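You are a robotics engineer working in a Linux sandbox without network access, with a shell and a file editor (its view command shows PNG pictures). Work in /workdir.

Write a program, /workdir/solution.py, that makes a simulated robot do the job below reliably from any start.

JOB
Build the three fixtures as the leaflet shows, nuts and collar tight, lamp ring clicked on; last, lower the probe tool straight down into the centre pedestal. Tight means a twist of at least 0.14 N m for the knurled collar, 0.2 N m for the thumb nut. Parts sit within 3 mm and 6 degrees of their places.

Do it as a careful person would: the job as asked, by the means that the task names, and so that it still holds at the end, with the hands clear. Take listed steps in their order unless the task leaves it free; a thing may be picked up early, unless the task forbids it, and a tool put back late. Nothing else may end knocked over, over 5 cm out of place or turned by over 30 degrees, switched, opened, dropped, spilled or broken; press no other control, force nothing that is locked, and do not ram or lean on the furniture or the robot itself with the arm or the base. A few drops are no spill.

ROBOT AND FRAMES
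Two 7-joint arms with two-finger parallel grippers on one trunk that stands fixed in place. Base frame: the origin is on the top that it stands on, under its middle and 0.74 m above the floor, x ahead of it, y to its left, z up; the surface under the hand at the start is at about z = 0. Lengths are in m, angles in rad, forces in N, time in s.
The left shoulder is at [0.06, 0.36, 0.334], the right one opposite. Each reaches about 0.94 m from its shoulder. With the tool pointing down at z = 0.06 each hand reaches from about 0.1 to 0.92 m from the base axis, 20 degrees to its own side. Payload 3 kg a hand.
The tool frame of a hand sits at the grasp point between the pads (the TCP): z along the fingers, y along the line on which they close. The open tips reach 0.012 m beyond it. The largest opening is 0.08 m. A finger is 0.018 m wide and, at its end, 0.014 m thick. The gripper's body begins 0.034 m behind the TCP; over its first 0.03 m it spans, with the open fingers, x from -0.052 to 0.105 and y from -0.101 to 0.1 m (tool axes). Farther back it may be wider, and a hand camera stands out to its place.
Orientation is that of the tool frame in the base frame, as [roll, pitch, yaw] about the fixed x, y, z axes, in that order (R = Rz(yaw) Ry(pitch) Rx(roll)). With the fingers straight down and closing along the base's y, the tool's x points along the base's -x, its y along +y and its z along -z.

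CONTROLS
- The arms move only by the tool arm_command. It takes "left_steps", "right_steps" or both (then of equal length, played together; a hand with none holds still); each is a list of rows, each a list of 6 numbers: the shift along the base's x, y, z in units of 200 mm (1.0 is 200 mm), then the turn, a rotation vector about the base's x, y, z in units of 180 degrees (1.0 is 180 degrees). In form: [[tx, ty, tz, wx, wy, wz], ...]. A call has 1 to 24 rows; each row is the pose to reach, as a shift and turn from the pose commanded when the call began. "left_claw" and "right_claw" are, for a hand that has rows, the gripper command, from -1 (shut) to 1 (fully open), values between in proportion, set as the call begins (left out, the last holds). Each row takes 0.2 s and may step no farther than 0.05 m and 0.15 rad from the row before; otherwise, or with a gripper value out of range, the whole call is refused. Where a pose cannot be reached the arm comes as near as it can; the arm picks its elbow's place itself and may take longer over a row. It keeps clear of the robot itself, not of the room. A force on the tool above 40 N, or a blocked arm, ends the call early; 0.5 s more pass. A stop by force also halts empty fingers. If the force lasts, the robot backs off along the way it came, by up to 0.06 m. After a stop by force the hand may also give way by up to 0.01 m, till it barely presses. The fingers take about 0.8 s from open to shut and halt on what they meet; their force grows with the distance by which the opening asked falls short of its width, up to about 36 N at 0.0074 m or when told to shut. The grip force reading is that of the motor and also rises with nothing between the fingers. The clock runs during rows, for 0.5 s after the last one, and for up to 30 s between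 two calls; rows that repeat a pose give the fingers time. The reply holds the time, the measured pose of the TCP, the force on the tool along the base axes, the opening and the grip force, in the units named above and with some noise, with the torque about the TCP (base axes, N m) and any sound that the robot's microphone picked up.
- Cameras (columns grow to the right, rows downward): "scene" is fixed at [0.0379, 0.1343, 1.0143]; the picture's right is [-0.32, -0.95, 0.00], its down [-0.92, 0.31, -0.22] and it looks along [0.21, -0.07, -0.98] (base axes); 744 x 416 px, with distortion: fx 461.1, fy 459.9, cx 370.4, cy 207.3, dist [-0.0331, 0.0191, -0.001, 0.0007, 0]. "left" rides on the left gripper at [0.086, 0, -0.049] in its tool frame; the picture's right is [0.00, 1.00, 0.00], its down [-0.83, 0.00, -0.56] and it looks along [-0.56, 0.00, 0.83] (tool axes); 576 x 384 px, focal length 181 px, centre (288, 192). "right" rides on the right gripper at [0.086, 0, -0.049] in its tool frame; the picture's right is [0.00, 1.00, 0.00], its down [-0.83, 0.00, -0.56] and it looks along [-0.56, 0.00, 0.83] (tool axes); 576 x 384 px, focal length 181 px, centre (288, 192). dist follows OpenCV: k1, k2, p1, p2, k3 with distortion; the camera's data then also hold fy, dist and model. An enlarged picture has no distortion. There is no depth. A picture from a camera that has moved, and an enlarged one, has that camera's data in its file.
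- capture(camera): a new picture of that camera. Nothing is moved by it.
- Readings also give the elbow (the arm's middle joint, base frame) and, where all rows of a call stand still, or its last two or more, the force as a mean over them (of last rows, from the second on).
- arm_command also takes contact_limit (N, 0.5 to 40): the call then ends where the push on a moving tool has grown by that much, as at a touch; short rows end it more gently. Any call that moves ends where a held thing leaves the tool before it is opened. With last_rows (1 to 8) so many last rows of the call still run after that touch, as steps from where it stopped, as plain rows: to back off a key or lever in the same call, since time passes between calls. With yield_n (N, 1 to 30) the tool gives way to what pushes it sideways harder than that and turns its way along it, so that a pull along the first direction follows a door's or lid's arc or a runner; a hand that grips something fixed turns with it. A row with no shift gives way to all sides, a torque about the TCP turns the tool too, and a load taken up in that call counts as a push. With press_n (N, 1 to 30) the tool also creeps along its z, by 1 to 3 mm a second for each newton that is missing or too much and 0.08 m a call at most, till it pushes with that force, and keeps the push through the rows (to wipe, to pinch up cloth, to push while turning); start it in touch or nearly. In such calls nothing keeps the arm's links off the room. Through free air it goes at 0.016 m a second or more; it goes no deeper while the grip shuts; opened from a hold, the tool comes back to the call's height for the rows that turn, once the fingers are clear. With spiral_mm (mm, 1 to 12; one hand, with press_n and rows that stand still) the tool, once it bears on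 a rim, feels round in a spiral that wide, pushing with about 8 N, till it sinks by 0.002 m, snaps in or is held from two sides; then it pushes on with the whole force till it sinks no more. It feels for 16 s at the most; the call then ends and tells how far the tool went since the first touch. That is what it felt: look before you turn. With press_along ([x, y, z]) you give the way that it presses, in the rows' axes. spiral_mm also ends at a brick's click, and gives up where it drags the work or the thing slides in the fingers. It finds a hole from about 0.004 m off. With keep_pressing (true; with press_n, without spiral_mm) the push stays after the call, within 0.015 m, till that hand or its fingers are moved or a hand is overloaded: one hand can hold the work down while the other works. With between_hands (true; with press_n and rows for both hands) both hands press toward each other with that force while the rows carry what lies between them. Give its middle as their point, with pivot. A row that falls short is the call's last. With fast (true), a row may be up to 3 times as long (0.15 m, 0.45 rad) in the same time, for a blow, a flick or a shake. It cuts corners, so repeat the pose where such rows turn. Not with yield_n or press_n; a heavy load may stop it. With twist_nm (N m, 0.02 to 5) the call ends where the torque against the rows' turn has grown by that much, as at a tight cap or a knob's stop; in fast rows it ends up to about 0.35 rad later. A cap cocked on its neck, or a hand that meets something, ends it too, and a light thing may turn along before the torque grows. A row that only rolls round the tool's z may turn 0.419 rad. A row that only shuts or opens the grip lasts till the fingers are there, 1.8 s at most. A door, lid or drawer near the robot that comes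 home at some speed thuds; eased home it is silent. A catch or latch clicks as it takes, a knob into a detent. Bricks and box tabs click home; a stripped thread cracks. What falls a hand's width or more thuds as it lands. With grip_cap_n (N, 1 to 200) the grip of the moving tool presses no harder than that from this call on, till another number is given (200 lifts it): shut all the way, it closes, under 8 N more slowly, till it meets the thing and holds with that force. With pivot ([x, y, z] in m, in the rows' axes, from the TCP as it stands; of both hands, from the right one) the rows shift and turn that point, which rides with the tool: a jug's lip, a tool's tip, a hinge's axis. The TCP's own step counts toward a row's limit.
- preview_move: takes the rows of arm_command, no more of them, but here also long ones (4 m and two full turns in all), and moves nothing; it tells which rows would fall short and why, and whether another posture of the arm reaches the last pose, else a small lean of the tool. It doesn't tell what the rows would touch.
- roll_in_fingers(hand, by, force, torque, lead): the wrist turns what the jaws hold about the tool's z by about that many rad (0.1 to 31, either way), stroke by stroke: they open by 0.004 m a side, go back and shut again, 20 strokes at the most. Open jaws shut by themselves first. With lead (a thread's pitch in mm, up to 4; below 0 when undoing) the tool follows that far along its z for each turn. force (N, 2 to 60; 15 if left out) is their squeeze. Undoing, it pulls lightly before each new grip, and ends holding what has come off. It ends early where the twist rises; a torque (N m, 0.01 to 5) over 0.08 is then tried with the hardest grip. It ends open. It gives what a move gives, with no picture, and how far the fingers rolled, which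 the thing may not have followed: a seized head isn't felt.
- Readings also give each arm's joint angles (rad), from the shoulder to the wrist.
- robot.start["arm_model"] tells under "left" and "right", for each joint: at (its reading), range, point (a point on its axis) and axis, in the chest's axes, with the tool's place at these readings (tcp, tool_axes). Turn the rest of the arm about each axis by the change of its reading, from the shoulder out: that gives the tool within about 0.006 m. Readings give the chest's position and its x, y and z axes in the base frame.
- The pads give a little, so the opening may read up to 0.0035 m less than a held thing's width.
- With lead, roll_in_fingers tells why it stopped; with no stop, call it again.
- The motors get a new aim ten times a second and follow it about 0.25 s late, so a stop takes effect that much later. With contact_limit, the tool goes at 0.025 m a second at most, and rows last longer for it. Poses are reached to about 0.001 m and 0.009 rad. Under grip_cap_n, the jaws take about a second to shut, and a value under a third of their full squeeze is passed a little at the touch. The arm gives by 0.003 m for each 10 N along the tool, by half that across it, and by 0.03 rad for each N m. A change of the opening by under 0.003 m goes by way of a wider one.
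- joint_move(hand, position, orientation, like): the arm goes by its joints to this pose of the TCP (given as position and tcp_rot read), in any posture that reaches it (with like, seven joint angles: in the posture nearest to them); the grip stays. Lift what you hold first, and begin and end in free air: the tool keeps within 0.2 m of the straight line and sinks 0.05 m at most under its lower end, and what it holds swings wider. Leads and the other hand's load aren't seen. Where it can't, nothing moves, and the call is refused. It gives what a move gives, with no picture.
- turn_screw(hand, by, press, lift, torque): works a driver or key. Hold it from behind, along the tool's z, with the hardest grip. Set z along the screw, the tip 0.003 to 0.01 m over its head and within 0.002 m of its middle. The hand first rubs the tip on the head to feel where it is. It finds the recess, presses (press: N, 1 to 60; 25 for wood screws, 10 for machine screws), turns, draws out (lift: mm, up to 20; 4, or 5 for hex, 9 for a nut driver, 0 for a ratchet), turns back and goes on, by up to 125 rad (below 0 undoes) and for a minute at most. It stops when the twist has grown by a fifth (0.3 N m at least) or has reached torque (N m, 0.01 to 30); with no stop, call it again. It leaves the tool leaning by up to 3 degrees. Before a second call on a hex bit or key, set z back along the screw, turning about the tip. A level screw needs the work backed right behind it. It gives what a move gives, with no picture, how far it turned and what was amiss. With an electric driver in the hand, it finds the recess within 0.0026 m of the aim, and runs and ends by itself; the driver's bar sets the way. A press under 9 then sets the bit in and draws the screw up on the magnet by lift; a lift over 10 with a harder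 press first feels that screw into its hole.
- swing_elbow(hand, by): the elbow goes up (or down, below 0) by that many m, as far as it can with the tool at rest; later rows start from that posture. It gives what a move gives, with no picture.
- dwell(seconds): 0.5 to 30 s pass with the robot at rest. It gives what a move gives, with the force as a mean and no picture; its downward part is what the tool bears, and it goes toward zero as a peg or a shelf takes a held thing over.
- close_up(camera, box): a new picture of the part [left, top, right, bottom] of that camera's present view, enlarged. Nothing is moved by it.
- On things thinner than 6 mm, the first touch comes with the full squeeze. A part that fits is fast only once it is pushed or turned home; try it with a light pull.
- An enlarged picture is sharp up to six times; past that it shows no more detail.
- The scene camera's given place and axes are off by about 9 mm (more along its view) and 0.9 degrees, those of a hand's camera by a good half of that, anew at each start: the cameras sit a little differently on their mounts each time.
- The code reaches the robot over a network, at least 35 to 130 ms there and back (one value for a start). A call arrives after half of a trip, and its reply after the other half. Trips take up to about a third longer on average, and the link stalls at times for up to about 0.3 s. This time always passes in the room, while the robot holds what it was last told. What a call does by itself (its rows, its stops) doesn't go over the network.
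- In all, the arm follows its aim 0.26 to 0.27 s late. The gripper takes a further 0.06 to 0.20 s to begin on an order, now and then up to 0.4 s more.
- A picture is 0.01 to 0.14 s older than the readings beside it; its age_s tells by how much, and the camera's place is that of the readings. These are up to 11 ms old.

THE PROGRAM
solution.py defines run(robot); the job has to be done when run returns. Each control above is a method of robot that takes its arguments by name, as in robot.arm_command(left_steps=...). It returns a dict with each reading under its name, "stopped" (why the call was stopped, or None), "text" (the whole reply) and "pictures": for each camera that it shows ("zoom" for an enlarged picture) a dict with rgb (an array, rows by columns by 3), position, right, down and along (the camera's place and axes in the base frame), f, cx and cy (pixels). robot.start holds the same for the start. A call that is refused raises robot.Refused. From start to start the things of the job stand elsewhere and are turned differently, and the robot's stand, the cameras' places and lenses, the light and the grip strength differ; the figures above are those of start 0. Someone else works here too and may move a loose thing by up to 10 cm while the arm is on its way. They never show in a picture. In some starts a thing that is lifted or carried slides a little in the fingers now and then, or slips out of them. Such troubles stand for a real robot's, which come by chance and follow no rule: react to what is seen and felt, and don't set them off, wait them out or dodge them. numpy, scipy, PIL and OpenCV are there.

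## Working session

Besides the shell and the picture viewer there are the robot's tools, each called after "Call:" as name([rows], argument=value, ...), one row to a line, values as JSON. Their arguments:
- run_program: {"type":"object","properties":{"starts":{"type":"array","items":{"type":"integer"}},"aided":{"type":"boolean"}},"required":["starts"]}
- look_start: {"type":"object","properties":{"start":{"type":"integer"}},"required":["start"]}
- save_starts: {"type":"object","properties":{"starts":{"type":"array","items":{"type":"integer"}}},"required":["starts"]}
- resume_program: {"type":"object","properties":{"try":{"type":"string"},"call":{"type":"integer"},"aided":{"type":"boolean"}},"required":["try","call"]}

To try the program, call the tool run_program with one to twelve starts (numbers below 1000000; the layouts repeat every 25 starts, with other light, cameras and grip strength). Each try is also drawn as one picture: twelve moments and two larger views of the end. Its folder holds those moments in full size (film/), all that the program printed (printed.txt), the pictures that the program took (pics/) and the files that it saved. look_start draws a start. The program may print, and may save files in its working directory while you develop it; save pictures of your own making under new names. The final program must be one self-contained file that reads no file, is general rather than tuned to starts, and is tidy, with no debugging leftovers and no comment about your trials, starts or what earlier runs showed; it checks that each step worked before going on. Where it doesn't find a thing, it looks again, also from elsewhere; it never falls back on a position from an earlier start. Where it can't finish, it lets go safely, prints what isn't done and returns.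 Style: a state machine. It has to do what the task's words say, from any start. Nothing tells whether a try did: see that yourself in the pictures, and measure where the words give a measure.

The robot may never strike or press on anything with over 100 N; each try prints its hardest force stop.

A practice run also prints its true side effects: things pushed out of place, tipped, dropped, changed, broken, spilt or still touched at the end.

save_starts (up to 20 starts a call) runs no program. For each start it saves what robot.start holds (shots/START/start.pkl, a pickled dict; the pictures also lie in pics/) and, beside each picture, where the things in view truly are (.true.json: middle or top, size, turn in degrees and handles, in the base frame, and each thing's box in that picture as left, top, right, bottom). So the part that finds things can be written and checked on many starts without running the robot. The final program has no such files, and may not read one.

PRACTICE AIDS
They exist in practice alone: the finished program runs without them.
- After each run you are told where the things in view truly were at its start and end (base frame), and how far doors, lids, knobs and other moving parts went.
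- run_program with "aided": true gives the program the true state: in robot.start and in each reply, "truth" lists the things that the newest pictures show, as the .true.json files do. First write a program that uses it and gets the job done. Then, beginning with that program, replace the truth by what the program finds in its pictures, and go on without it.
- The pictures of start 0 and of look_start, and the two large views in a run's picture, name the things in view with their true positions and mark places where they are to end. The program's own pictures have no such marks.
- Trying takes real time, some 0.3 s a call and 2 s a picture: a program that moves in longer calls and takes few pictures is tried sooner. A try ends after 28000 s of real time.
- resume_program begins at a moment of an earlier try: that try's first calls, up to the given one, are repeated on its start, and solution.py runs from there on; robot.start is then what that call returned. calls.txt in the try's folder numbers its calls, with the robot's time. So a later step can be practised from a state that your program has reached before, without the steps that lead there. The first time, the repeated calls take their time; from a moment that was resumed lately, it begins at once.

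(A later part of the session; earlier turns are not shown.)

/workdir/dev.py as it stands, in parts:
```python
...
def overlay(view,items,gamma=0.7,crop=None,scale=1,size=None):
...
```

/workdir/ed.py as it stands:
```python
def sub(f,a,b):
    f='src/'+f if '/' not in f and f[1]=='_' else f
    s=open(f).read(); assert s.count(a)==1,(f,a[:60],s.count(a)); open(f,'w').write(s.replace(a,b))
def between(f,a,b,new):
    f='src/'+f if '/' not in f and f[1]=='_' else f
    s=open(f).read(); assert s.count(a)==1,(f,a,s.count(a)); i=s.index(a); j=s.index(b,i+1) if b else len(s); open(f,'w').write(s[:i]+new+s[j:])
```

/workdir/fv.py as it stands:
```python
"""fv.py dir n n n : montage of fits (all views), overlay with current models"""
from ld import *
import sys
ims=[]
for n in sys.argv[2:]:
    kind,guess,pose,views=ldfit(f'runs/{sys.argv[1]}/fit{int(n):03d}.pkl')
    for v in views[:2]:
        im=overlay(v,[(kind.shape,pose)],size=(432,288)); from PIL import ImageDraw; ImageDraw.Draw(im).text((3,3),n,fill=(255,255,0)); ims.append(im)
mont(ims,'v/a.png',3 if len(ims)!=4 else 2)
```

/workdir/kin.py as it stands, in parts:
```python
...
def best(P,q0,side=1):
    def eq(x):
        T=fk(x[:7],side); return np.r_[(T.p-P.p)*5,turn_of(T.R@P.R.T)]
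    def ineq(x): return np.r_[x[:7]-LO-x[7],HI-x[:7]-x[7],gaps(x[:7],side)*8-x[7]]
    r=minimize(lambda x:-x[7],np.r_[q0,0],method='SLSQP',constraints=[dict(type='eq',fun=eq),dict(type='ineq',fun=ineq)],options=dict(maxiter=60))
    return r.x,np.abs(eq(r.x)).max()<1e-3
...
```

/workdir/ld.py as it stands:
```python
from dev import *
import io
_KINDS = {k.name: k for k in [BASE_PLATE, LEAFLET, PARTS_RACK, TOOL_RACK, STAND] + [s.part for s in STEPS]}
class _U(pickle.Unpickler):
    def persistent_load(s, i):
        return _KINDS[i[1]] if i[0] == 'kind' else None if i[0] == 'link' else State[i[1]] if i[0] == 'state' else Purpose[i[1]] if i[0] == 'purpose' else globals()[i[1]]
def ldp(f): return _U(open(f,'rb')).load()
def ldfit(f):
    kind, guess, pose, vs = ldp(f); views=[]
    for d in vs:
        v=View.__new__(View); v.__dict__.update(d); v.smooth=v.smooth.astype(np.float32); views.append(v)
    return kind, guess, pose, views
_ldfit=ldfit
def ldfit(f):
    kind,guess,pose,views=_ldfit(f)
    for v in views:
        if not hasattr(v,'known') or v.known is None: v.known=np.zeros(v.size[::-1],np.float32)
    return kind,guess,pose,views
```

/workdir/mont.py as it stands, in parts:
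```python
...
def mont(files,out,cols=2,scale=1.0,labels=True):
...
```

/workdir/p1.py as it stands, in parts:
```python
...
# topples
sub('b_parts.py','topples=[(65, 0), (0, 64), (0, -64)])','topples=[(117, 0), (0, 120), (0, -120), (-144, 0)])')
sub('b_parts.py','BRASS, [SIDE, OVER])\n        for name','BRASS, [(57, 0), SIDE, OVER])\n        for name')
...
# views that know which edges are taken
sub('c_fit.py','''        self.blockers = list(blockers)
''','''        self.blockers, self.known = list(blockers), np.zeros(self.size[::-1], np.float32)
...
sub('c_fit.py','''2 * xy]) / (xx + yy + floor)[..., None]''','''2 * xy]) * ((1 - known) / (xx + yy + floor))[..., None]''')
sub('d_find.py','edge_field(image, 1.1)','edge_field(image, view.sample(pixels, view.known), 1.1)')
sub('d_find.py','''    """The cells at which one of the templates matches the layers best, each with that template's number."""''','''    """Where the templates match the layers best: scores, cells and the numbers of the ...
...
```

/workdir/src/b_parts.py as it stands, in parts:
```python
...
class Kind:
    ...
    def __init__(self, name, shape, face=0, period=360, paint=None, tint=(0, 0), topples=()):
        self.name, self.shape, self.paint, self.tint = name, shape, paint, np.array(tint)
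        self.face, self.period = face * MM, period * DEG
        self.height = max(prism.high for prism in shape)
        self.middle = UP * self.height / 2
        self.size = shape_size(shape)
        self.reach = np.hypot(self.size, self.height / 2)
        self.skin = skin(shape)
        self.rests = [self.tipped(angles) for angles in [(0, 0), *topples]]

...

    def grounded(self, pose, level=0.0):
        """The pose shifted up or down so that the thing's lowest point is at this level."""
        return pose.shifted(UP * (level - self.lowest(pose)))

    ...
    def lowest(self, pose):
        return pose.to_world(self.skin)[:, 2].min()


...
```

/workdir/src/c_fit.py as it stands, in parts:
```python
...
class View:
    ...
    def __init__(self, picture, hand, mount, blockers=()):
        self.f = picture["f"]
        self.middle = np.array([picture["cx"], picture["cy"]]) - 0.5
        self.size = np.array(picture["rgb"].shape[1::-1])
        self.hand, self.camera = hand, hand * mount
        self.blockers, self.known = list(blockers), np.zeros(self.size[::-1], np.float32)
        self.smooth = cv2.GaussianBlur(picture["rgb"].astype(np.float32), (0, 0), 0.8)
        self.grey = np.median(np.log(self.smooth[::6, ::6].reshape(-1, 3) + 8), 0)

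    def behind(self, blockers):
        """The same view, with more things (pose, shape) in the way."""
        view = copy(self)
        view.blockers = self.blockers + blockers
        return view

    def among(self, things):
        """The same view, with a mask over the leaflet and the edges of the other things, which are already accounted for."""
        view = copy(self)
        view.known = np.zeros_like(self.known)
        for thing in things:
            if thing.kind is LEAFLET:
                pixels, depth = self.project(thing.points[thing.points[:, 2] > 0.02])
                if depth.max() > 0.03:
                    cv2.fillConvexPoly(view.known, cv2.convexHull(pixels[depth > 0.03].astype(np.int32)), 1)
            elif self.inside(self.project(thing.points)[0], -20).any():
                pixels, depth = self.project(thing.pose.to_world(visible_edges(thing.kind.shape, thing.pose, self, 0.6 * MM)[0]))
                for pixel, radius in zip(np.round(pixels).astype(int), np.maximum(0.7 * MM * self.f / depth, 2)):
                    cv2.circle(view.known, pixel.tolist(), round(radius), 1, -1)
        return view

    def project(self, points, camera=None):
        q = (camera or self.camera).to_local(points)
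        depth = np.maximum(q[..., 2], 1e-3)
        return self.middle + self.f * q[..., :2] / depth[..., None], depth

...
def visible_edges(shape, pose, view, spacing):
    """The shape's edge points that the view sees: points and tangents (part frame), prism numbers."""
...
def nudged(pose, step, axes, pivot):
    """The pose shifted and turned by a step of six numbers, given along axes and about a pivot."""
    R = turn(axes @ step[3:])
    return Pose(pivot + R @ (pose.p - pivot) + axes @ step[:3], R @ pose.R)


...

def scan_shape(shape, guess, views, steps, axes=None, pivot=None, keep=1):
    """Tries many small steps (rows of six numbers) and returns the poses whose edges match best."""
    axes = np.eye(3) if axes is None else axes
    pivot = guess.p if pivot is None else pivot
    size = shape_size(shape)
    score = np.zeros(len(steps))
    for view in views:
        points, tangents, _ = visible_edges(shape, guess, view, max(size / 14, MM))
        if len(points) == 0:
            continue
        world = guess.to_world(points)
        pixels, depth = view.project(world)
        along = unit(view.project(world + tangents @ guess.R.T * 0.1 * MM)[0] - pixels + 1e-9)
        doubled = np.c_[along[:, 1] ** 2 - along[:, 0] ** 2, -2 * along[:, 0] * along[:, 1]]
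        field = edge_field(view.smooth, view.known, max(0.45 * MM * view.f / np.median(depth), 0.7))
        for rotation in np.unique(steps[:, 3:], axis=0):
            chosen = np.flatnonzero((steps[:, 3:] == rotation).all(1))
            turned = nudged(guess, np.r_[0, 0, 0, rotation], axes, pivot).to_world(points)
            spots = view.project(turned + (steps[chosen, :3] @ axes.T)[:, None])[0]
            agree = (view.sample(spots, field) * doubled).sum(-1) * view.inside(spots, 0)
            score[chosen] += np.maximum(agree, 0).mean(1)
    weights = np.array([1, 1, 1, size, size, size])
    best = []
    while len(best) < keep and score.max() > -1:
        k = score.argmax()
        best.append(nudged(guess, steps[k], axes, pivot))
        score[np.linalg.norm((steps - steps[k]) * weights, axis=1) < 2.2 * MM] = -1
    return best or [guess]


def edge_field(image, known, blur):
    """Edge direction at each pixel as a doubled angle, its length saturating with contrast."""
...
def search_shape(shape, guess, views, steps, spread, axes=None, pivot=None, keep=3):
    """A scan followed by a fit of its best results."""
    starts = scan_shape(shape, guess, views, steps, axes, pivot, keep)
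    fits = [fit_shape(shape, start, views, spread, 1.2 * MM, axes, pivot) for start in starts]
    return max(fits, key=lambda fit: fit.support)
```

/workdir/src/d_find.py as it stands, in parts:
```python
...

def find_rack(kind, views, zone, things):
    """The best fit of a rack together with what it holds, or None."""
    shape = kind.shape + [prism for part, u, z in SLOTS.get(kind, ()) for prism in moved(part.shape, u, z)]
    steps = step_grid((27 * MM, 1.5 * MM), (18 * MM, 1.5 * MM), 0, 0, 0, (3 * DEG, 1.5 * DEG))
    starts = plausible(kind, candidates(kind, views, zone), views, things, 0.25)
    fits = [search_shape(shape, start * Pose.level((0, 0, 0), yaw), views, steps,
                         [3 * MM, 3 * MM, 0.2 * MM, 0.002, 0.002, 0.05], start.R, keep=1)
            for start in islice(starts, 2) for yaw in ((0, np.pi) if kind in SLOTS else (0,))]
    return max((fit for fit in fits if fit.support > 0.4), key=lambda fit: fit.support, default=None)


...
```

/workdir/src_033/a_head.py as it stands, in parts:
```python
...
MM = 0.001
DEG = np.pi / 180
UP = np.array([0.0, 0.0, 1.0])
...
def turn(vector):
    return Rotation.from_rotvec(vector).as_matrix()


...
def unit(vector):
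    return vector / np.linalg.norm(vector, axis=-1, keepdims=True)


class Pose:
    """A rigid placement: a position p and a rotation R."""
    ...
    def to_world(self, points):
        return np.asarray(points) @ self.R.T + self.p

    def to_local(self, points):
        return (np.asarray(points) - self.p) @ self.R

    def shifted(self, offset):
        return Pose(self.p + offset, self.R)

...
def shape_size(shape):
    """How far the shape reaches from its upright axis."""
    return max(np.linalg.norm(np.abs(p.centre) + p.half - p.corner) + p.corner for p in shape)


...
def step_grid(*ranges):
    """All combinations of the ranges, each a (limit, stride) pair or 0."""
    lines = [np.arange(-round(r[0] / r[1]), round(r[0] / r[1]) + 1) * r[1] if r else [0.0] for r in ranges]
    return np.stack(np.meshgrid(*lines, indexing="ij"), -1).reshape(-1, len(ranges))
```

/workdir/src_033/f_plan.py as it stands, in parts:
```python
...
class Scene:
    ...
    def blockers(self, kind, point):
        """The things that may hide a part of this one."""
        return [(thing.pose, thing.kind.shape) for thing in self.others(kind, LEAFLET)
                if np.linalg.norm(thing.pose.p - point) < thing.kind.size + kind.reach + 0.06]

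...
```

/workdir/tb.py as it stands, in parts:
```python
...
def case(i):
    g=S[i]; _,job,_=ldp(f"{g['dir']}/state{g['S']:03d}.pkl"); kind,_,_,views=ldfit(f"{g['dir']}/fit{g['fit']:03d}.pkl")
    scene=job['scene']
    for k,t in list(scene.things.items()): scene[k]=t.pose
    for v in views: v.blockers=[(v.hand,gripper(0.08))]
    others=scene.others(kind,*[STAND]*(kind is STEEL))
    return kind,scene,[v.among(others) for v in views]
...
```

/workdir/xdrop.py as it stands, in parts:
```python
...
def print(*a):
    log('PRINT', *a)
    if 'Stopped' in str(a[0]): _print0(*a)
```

View /workdir/v/a.png

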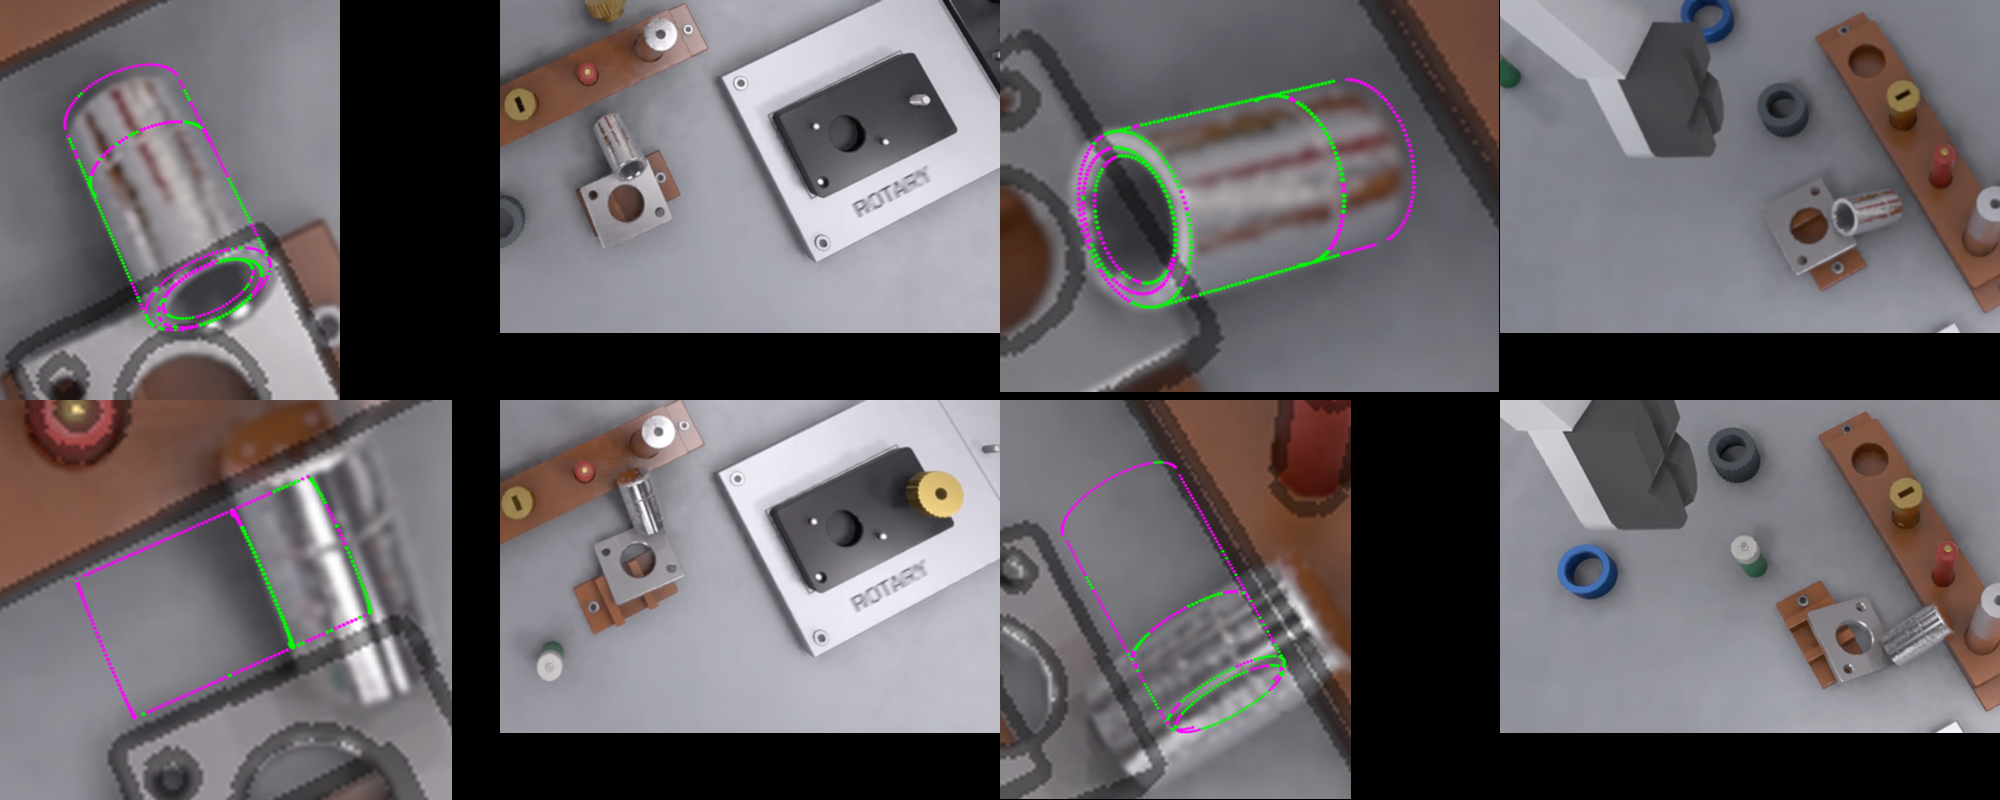

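```bash
cd /workdir && awk '/^S271 /,/^S282 /' runs/033_start9/log.txt | grep FIT | cut -c1-150;  awk '/^S123 /,/^S143 /' runs/033_start8/log.txt | grep -E "FIT|^S|\*" | cut -c1-190 | tail -32; python3 fv.py 033_start9 174 186 240; cp v/a.png v/b.png;  python3 fv.py 033_start8 125 129; python3 -c "
from PIL import Image
a,b=Image.open('v/a.png'),Image.open('v/b.png'); c=Image.new('RGB',(a.width+b.width,max(a.height,b.height))); c.paste(b,(0,0)); c.paste(a,(b.width,0)); c.save('v/a.png')"
```

```text
  FIT235 refine stylus tool sup 0.92 n313 d=[ 0.42 -0.34  0.02] (405.1 -381.0 12.0 y-90.2 t0.1)
  FIT236 refine stylus tool sup 0.14 n501 d=[-2.05 -2.05  0.  ] (403.0 -383.0 12.0 y-89.7 t0.1)
  FIT237 refine stylus tool sup 0.62 n108 d=[ 1.6  -1.06  0.01] (406.1 -267.5 0.0 y89.9 t0.0)
  FIT238 refine stylus tool sup 0.34 n67 d=[7.87 3.04 0.  ] (412.3 -263.5 68.7 y110.0 t180.0)
  FIT239 slanted stylus tool sup 0.74 n115 d=[11.62 -1.93 -0.21] (417.7 -269.5 -0.2 y90.0 t9.7)
  *DROP at [429.5 167.2 103.6]
S128 #534 RECOVER first thumb nut real 1646 
S129 #535 SEARCH first thumb nut real 1647 
  FIT121 refine first thumb nut sup 0.14 n249 d=[ 3.6  -1.32 -0.  ] (313.3 34.7 24.0 y-90.0 t0.0)
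S130 #541 SEARCH first thumb nut real 1669 
  FIT122 refine first thumb nut sup 0.23 n167 d=[2.47 0.2  0.  ] (312.2 36.3 24.0 y-90.0 t0.0)
S131 #550 SEARCH first thumb nut real 1708 
S132 #550 INSPECT first thumb nut real 1708 
  FIT123 refine first thumb nut sup 0.42 n625 d=[1.4  1.01 0.08] (432.9 171.5 11.6 y99.2 t89.1)
  FIT124 refine first thumb nut sup 0.39 n634 d=[4.98 0.16 0.02] (452.7 175.3 11.8 y-76.1 t90.9)
  FIT125 slanted first thumb nut sup 0.95 n523 d=[ 0.62  1.5  -5.33] (433.6 173.0 6.2 y117.0 t54.5)
S133 #562 PLAN first thumb nut real 1733 
S134 #562 APPROACH first thumb nut real 1737 left grip (0.0 0.0 20.7 y45.0 t50.0) w24 goal (440.0 375.0 0.0 y55.8 t0.0) FETCH
  FIT126 refine first thumb nut sup 1.00 n156 d=[ 0.28 -0.09  0.02] (433.8 172.9 6.3 y117.1 t54.5)
S135 #566 GRASP first thumb nut real 1745 
  *#568 t1380 l9  {'contact_limit': 6} -> (450.6 176.8 22.3 y171.4 t19.9) o32.8 F[0.3, 0.2, -0.5] T[-0.03, -0.03, -0.02] q[-0.4,0.5,0.7,2.6,0.3,0.1,-3.3] stop row 9: TOUCH
S136 #570 INSPECT first thumb nut real 1748 
  FIT127 refine first thumb nut sup 0.94 n412 d=[-0.25 -0.05 -0.06] (433.6 172.8 6.2 y117.0 t54.5)
  FIT128 refine first thumb nut sup 0.52 n499 d=[-0.03  1.31 -0.1 ] (447.5 175.8 16.0 y-102.8 t125.4)
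  FIT129 slanted first thumb nut sup 0.94 n410 d=[ 0.11  0.01 -0.15] (433.7 172.8 6.1 y116.6 t54.4)
S137 #578 PLAN first thumb nut real 1762 
S138 #578 APPROACH first thumb nut real 1766 right grip (0.0 0.0 20.7 y45.0 t50.0) w24 goal (440.0 -100.0 0.0 y96.4 t0.0) FETCH
  FIT130 refine first thumb nut sup 1.00 n156 d=[ 0.3  -0.59  0.02] (433.9 172.2 6.2 y120.6 t54.5)
S139 #588 GRASP first thumb nut real 1780 
  *#590 t1426 r9  {'contact_limit': 6} -> (450.3 176.5 22.3 y175.1 t19.8) o32.1 F[-0.3, 0.2, 1.0] T[0.0, -0.02, -0.01] q[1.0,1.0,-0.0,1.4,-0.1,1.1,-2.0] stop row 9: TOUCH
S140 #592 INSPECT first thumb nut real 1784 
  FIT131 refine first thumb nut sup 0.92 n411 d=[-0.13  0.54 -0.17] (433.8 172.8 6.1 y116.8 t54.5)
  FIT132 refine first thumb nut sup 0.56 n504 d=[ 0.47 -0.9   0.02] (447.9 173.8 16.1 y-105.4 t125.4)
  FIT133 slanted first thumb nut sup 0.95 n406 d=[ 0.3  -0.   -0.48] (434.1 172.8 5.6 y116.7 t54.4)
S141 #603 PLAN first thumb nut real 1799 
S142 #603 GIVE_UP first thumb nut real 1806 
S143 #603 NEXT_STEP second thumb nut real 1806 Traceback (most recent call last):
  File "/workdir/fv.py", line 6, in <module>
    kind,guess,pose,views=ldfit(f'runs/{sys.argv[1]}/fit{int(n):03d}.pkl')
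                          ~~~~~^^^^^^^^^^^^^^^^^^^^^^^^^^^^^^^^^^^^^^^^^^^
  File "/workdir/ld.py", line 15, in ldfit
    kind,guess,pose,views=_ldfit(f)
                          ~~~~~~^^^
  File "/workdir/ld.py", line 9, in ldfit
    kind, guess, pose, vs = ldp(f); views=[]
                            ~~~^^^
  File "/workdir/ld.py", line 7, in ldp
    def ldp(f): return _U(open(f,'rb')).load()
                          ~~~~^^^^^^^^
FileNotFoundError: [Errno 2] No such file or directory: 'runs/033_start9/fit240.pkl'
```

View /workdir/v/a.png

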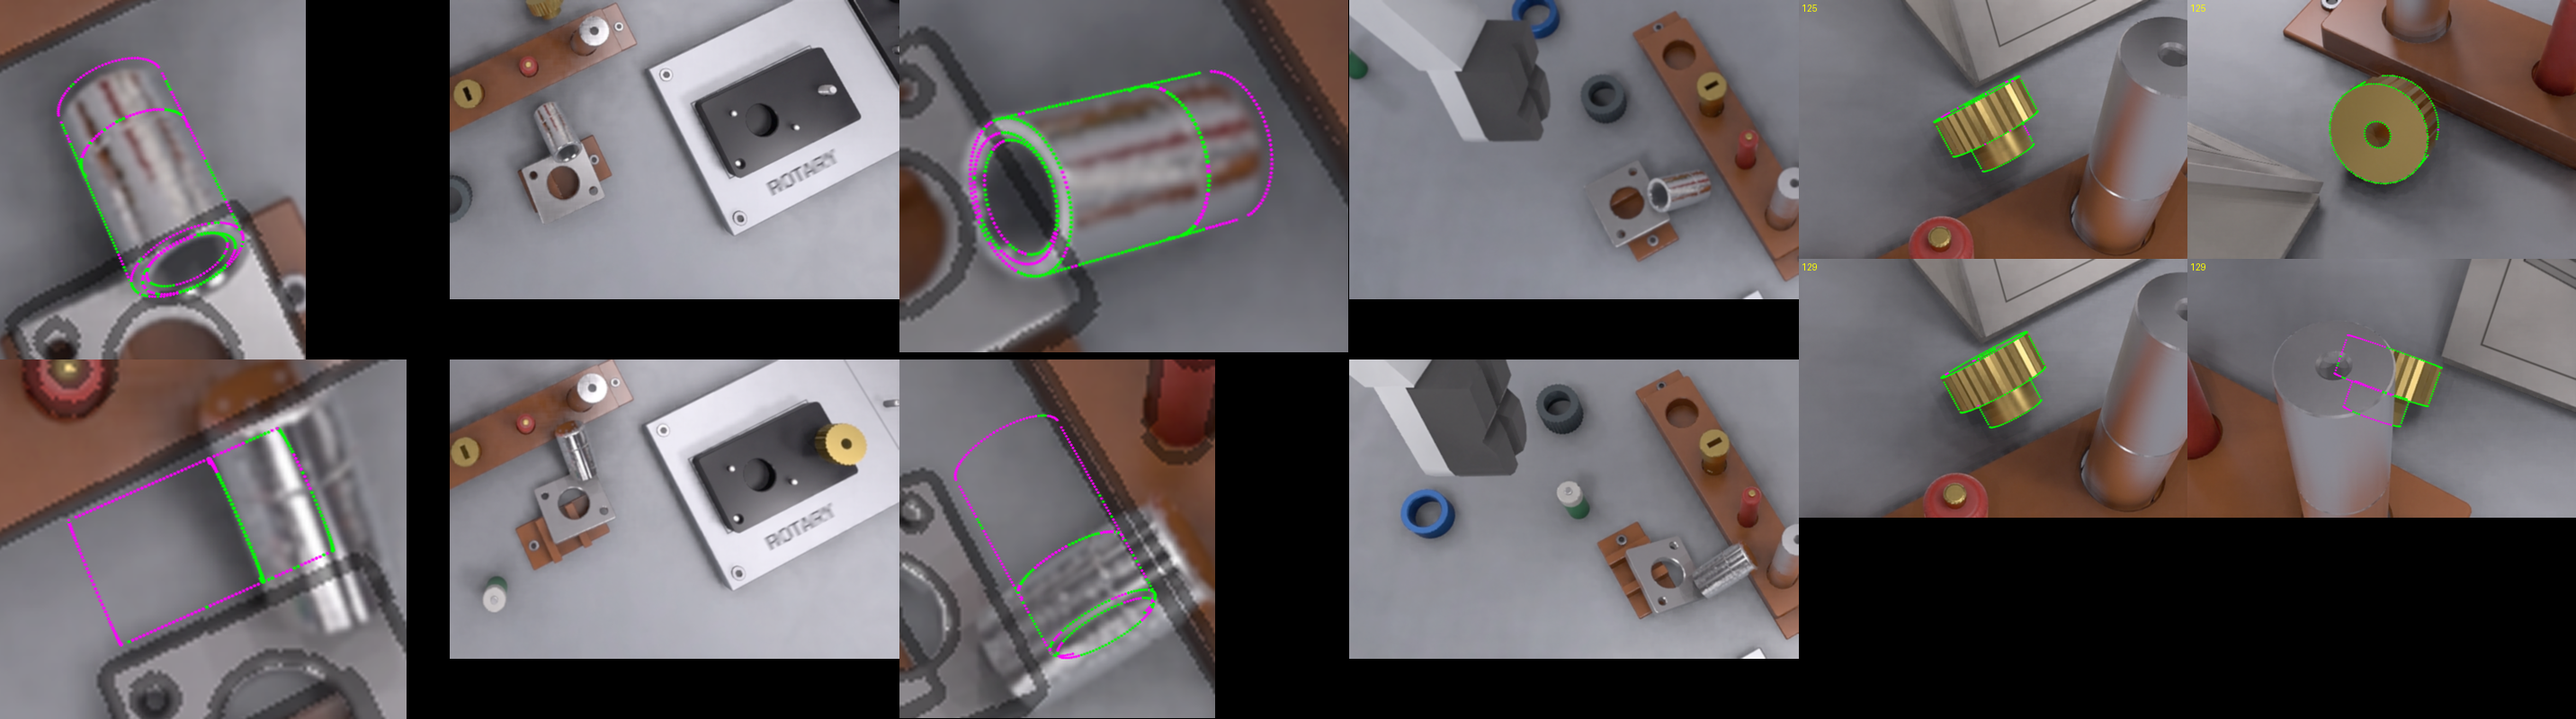

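```bash
cd /workdir && cat > p2.py <<'E'
from ed import *
between('b_parts.py','        self.rests = [self.tipped','    def grounded','''        self.rests = [self.grounded(Pose(-self.middle).turned(np.r_[angles, 0] * DEG, self.middle)) for angles in [(0, 0), *topples]]

    def attitudes(self, stride):
        """Poses with the thing's middle at the origin, turned every way."""
        for tilt in np.linspace(0, np.pi, round(np.pi / stride) + 1):
            yaws = np.linspace(0, 2 * np.pi, max(round(2 * np.pi * np.sin(tilt) / stride), 1), endpoint=False)
            for yaw, spin in product(yaws, np.arange(0, max(self.period - DEG, DEG), stride)):
                yield Pose((0, 0, 0), turn(UP * yaw) @ turn([tilt, 0, 0]) @ turn(UP * spin)) * Pose(-self.middle)

''')
sub('c_fit.py','''self.blockers, self.known = list(blockers), np.zeros(self.size[::-1], np.float32)''','''self.blockers, self.known, self.fields = list(blockers), np.zeros(self.size[::-1], np.float32), {}''')
sub('c_fit.py','''        view.known = np.zeros_like(self.known)
''','''        view.known, view.fields = np.zeros_like(self.known), {}
''')
sub('c_fit.py','''    def project(self, points, camera=None):''','''    def field(self, blur):
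        """The directions of the edges that are not yet accounted for, blurred by so many pixels."""
        if blur not in self.fields:
            self.fields[blur] = edge_field(self.smooth, self.known, blur)
        return self.fields[blur]

    def project(self, points, camera=None):''')
between('c_fit.py','def scan_shape','    weights = np.array([1, 1, 1, size','''def scan_scores(shape, guess, views, steps, axes, pivot, blur=0.45 * MM):
    """How well the shape's edges match after each of many small steps (rows of six numbers)."""
    score = np.zeros(len(steps))
    for view in views:
        points, tangents, _ = visible_edges(shape, guess, view, max(shape_size(shape) / 14, 2.2 * blur))
        if len(points) == 0:
            continue
        world = guess.to_world(points)
        pixels = view.project(world)[0]
        along = unit(view.project(world + tangents @ guess.R.T * 0.1 * MM)[0] - pixels + 1e-9)
        doubled = np.float32([along[:, 1] ** 2 - along[:, 0] ** 2, -2 * along[:, 0] * along[:, 1]])
        field = view.field(round(max(blur * view.f / view.project(pivot)[1], 0.7), 1))
        for rotation in np.unique(steps[:, 3:], axis=0):
            chosen = np.flatnonzero((steps[:, 3:] == rotation).all(1))
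            turned = view.camera.to_local(nudged(guess, np.r_[0, 0, 0, rotation], axes, pivot).to_world(points))
            x, y, z = np.float32(turned.T[:, None]) + np.float32(steps[chosen, :3] @ axes.T @ view.camera.R).T[..., None]
            scale = view.f / np.maximum(z, 1e-3)
            found = cv2.remap(field, x * scale + float(view.middle[0]), y * scale + float(view.middle[1]), cv2.INTER_LINEAR)
            score[chosen] += np.maximum(found[..., 0] * doubled[0] + found[..., 1] * doubled[1], 0).mean(1)
    return score


def scan_shape(shape, guess, views, steps, axes=None, pivot=None, keep=1):
    """Tries many small steps (rows of six numbers) and returns the poses whose edges match best."""
    axes = np.eye(3) if axes is None else axes
    pivot = guess.p if pivot is None else pivot
    size, score = shape_size(shape), scan_scores(shape, guess, views, steps, axes, pivot)
''')
sub('d_find.py','''def find_rack(''','''def find_slanted(kind, start, views, shift, swing, keep):
    """The best fit of a part that may be so far from the start in any direction, and tipped by so much."""
    steps = step_grid(*[(shift, 1.5 * MM)] * 3, *[(swing, 8 * DEG)] * 2, 0)
    axes = start.R if not kind.period else np.eye(3)
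    return search_shape(kind.shape, start, views, steps, [3 * MM] * 3 + [0.15] * 3, axes, start.to_world(kind.middle), keep)


def find_tumbled(kind, middle, views):
    """The best fit of a part that lies in any way, with its middle near this point."""
    steps, tried = step_grid(*[(16 * MM, kind.reach / 8)] * 3, 0, 0, 0), []
    for attitude in kind.attitudes((20 if kind.period else 15) * DEG):
        pose = attitude.shifted(middle)
        scores = scan_scores(kind.shape, pose, views, steps, np.eye(3), middle, kind.reach / 18)
        scores[steps[:, 2] < -kind.lowest(pose) - 5 * MM] = 0
        tried.append((scores.max(), pose.shifted(steps[scores.argmax(), :3])))
    starts = sorted(tried, key=lambda entry: -entry[0])[:16]
    return max((find_slanted(kind, start, views, 3 * MM, 8 * DEG, 1) for _, start in starts), key=lambda fit: fit.evidence)


def find_rack(''')
E
python3 p2.py; sed -i "s/        if not hasattr(v,'known') or v.known is None: v.known=np.zeros(v.size\[::-1\],np.float32)/        v.fields={}\n&/" ld.py
cat > tb2.py <<'E'
from tb import *
ims=[]
for ids,mid in (((62,63),(365,200,20)),((102,103),(372,201,20)),((107,),(436,-338,30)),('033_start9:186',None),('033_start8:125',None)):
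    if mid:
        mid=np.array(mid)*MM; V=[]
        for i in ids:
            kind,scene,views=case(i); V.append(max(views,key=lambda v:min(*v.project(mid)[0],*(v.size-v.project(mid)[0]))).behind(scene.blockers(kind,mid)))
    else:
        d,n=ids.split(':'); kind,g,p,V=ldfit(f'runs/{d}/fit{int(n):03d}.pkl'); mid=p.to_world(kind.middle)+[0.005,-0.006,0.007]
    t=time.time(); f=find_tumbled(kind,mid,V)
    print(round(time.time()-t),kind.name,round(f.support,2),f.count,np.round(f.pose.to_world(kind.middle)*1000),round(f.pose.tilt/DEG),flush=True)
    for v in V: ims.append(overlay(v,[(kind.shape,f.pose)],crop=60,scale=2,size=(400,300)))
mont(ims,'v/a.png',5)
E
python3 tb2.py
```

```text
12 chrome barrel 0.67 1015 [359. 205.  18.] 51
11 chrome barrel 0.56 864 [374. 193.   6.] 106
10 stylus tool 0.7 524 [ 447. -327.   25.] 77
11 second thumb nut 0.59 354 [ 336. -439.    5.] 104
23 first thumb nut 0.96 523 [440. 174.  11.] 55
```

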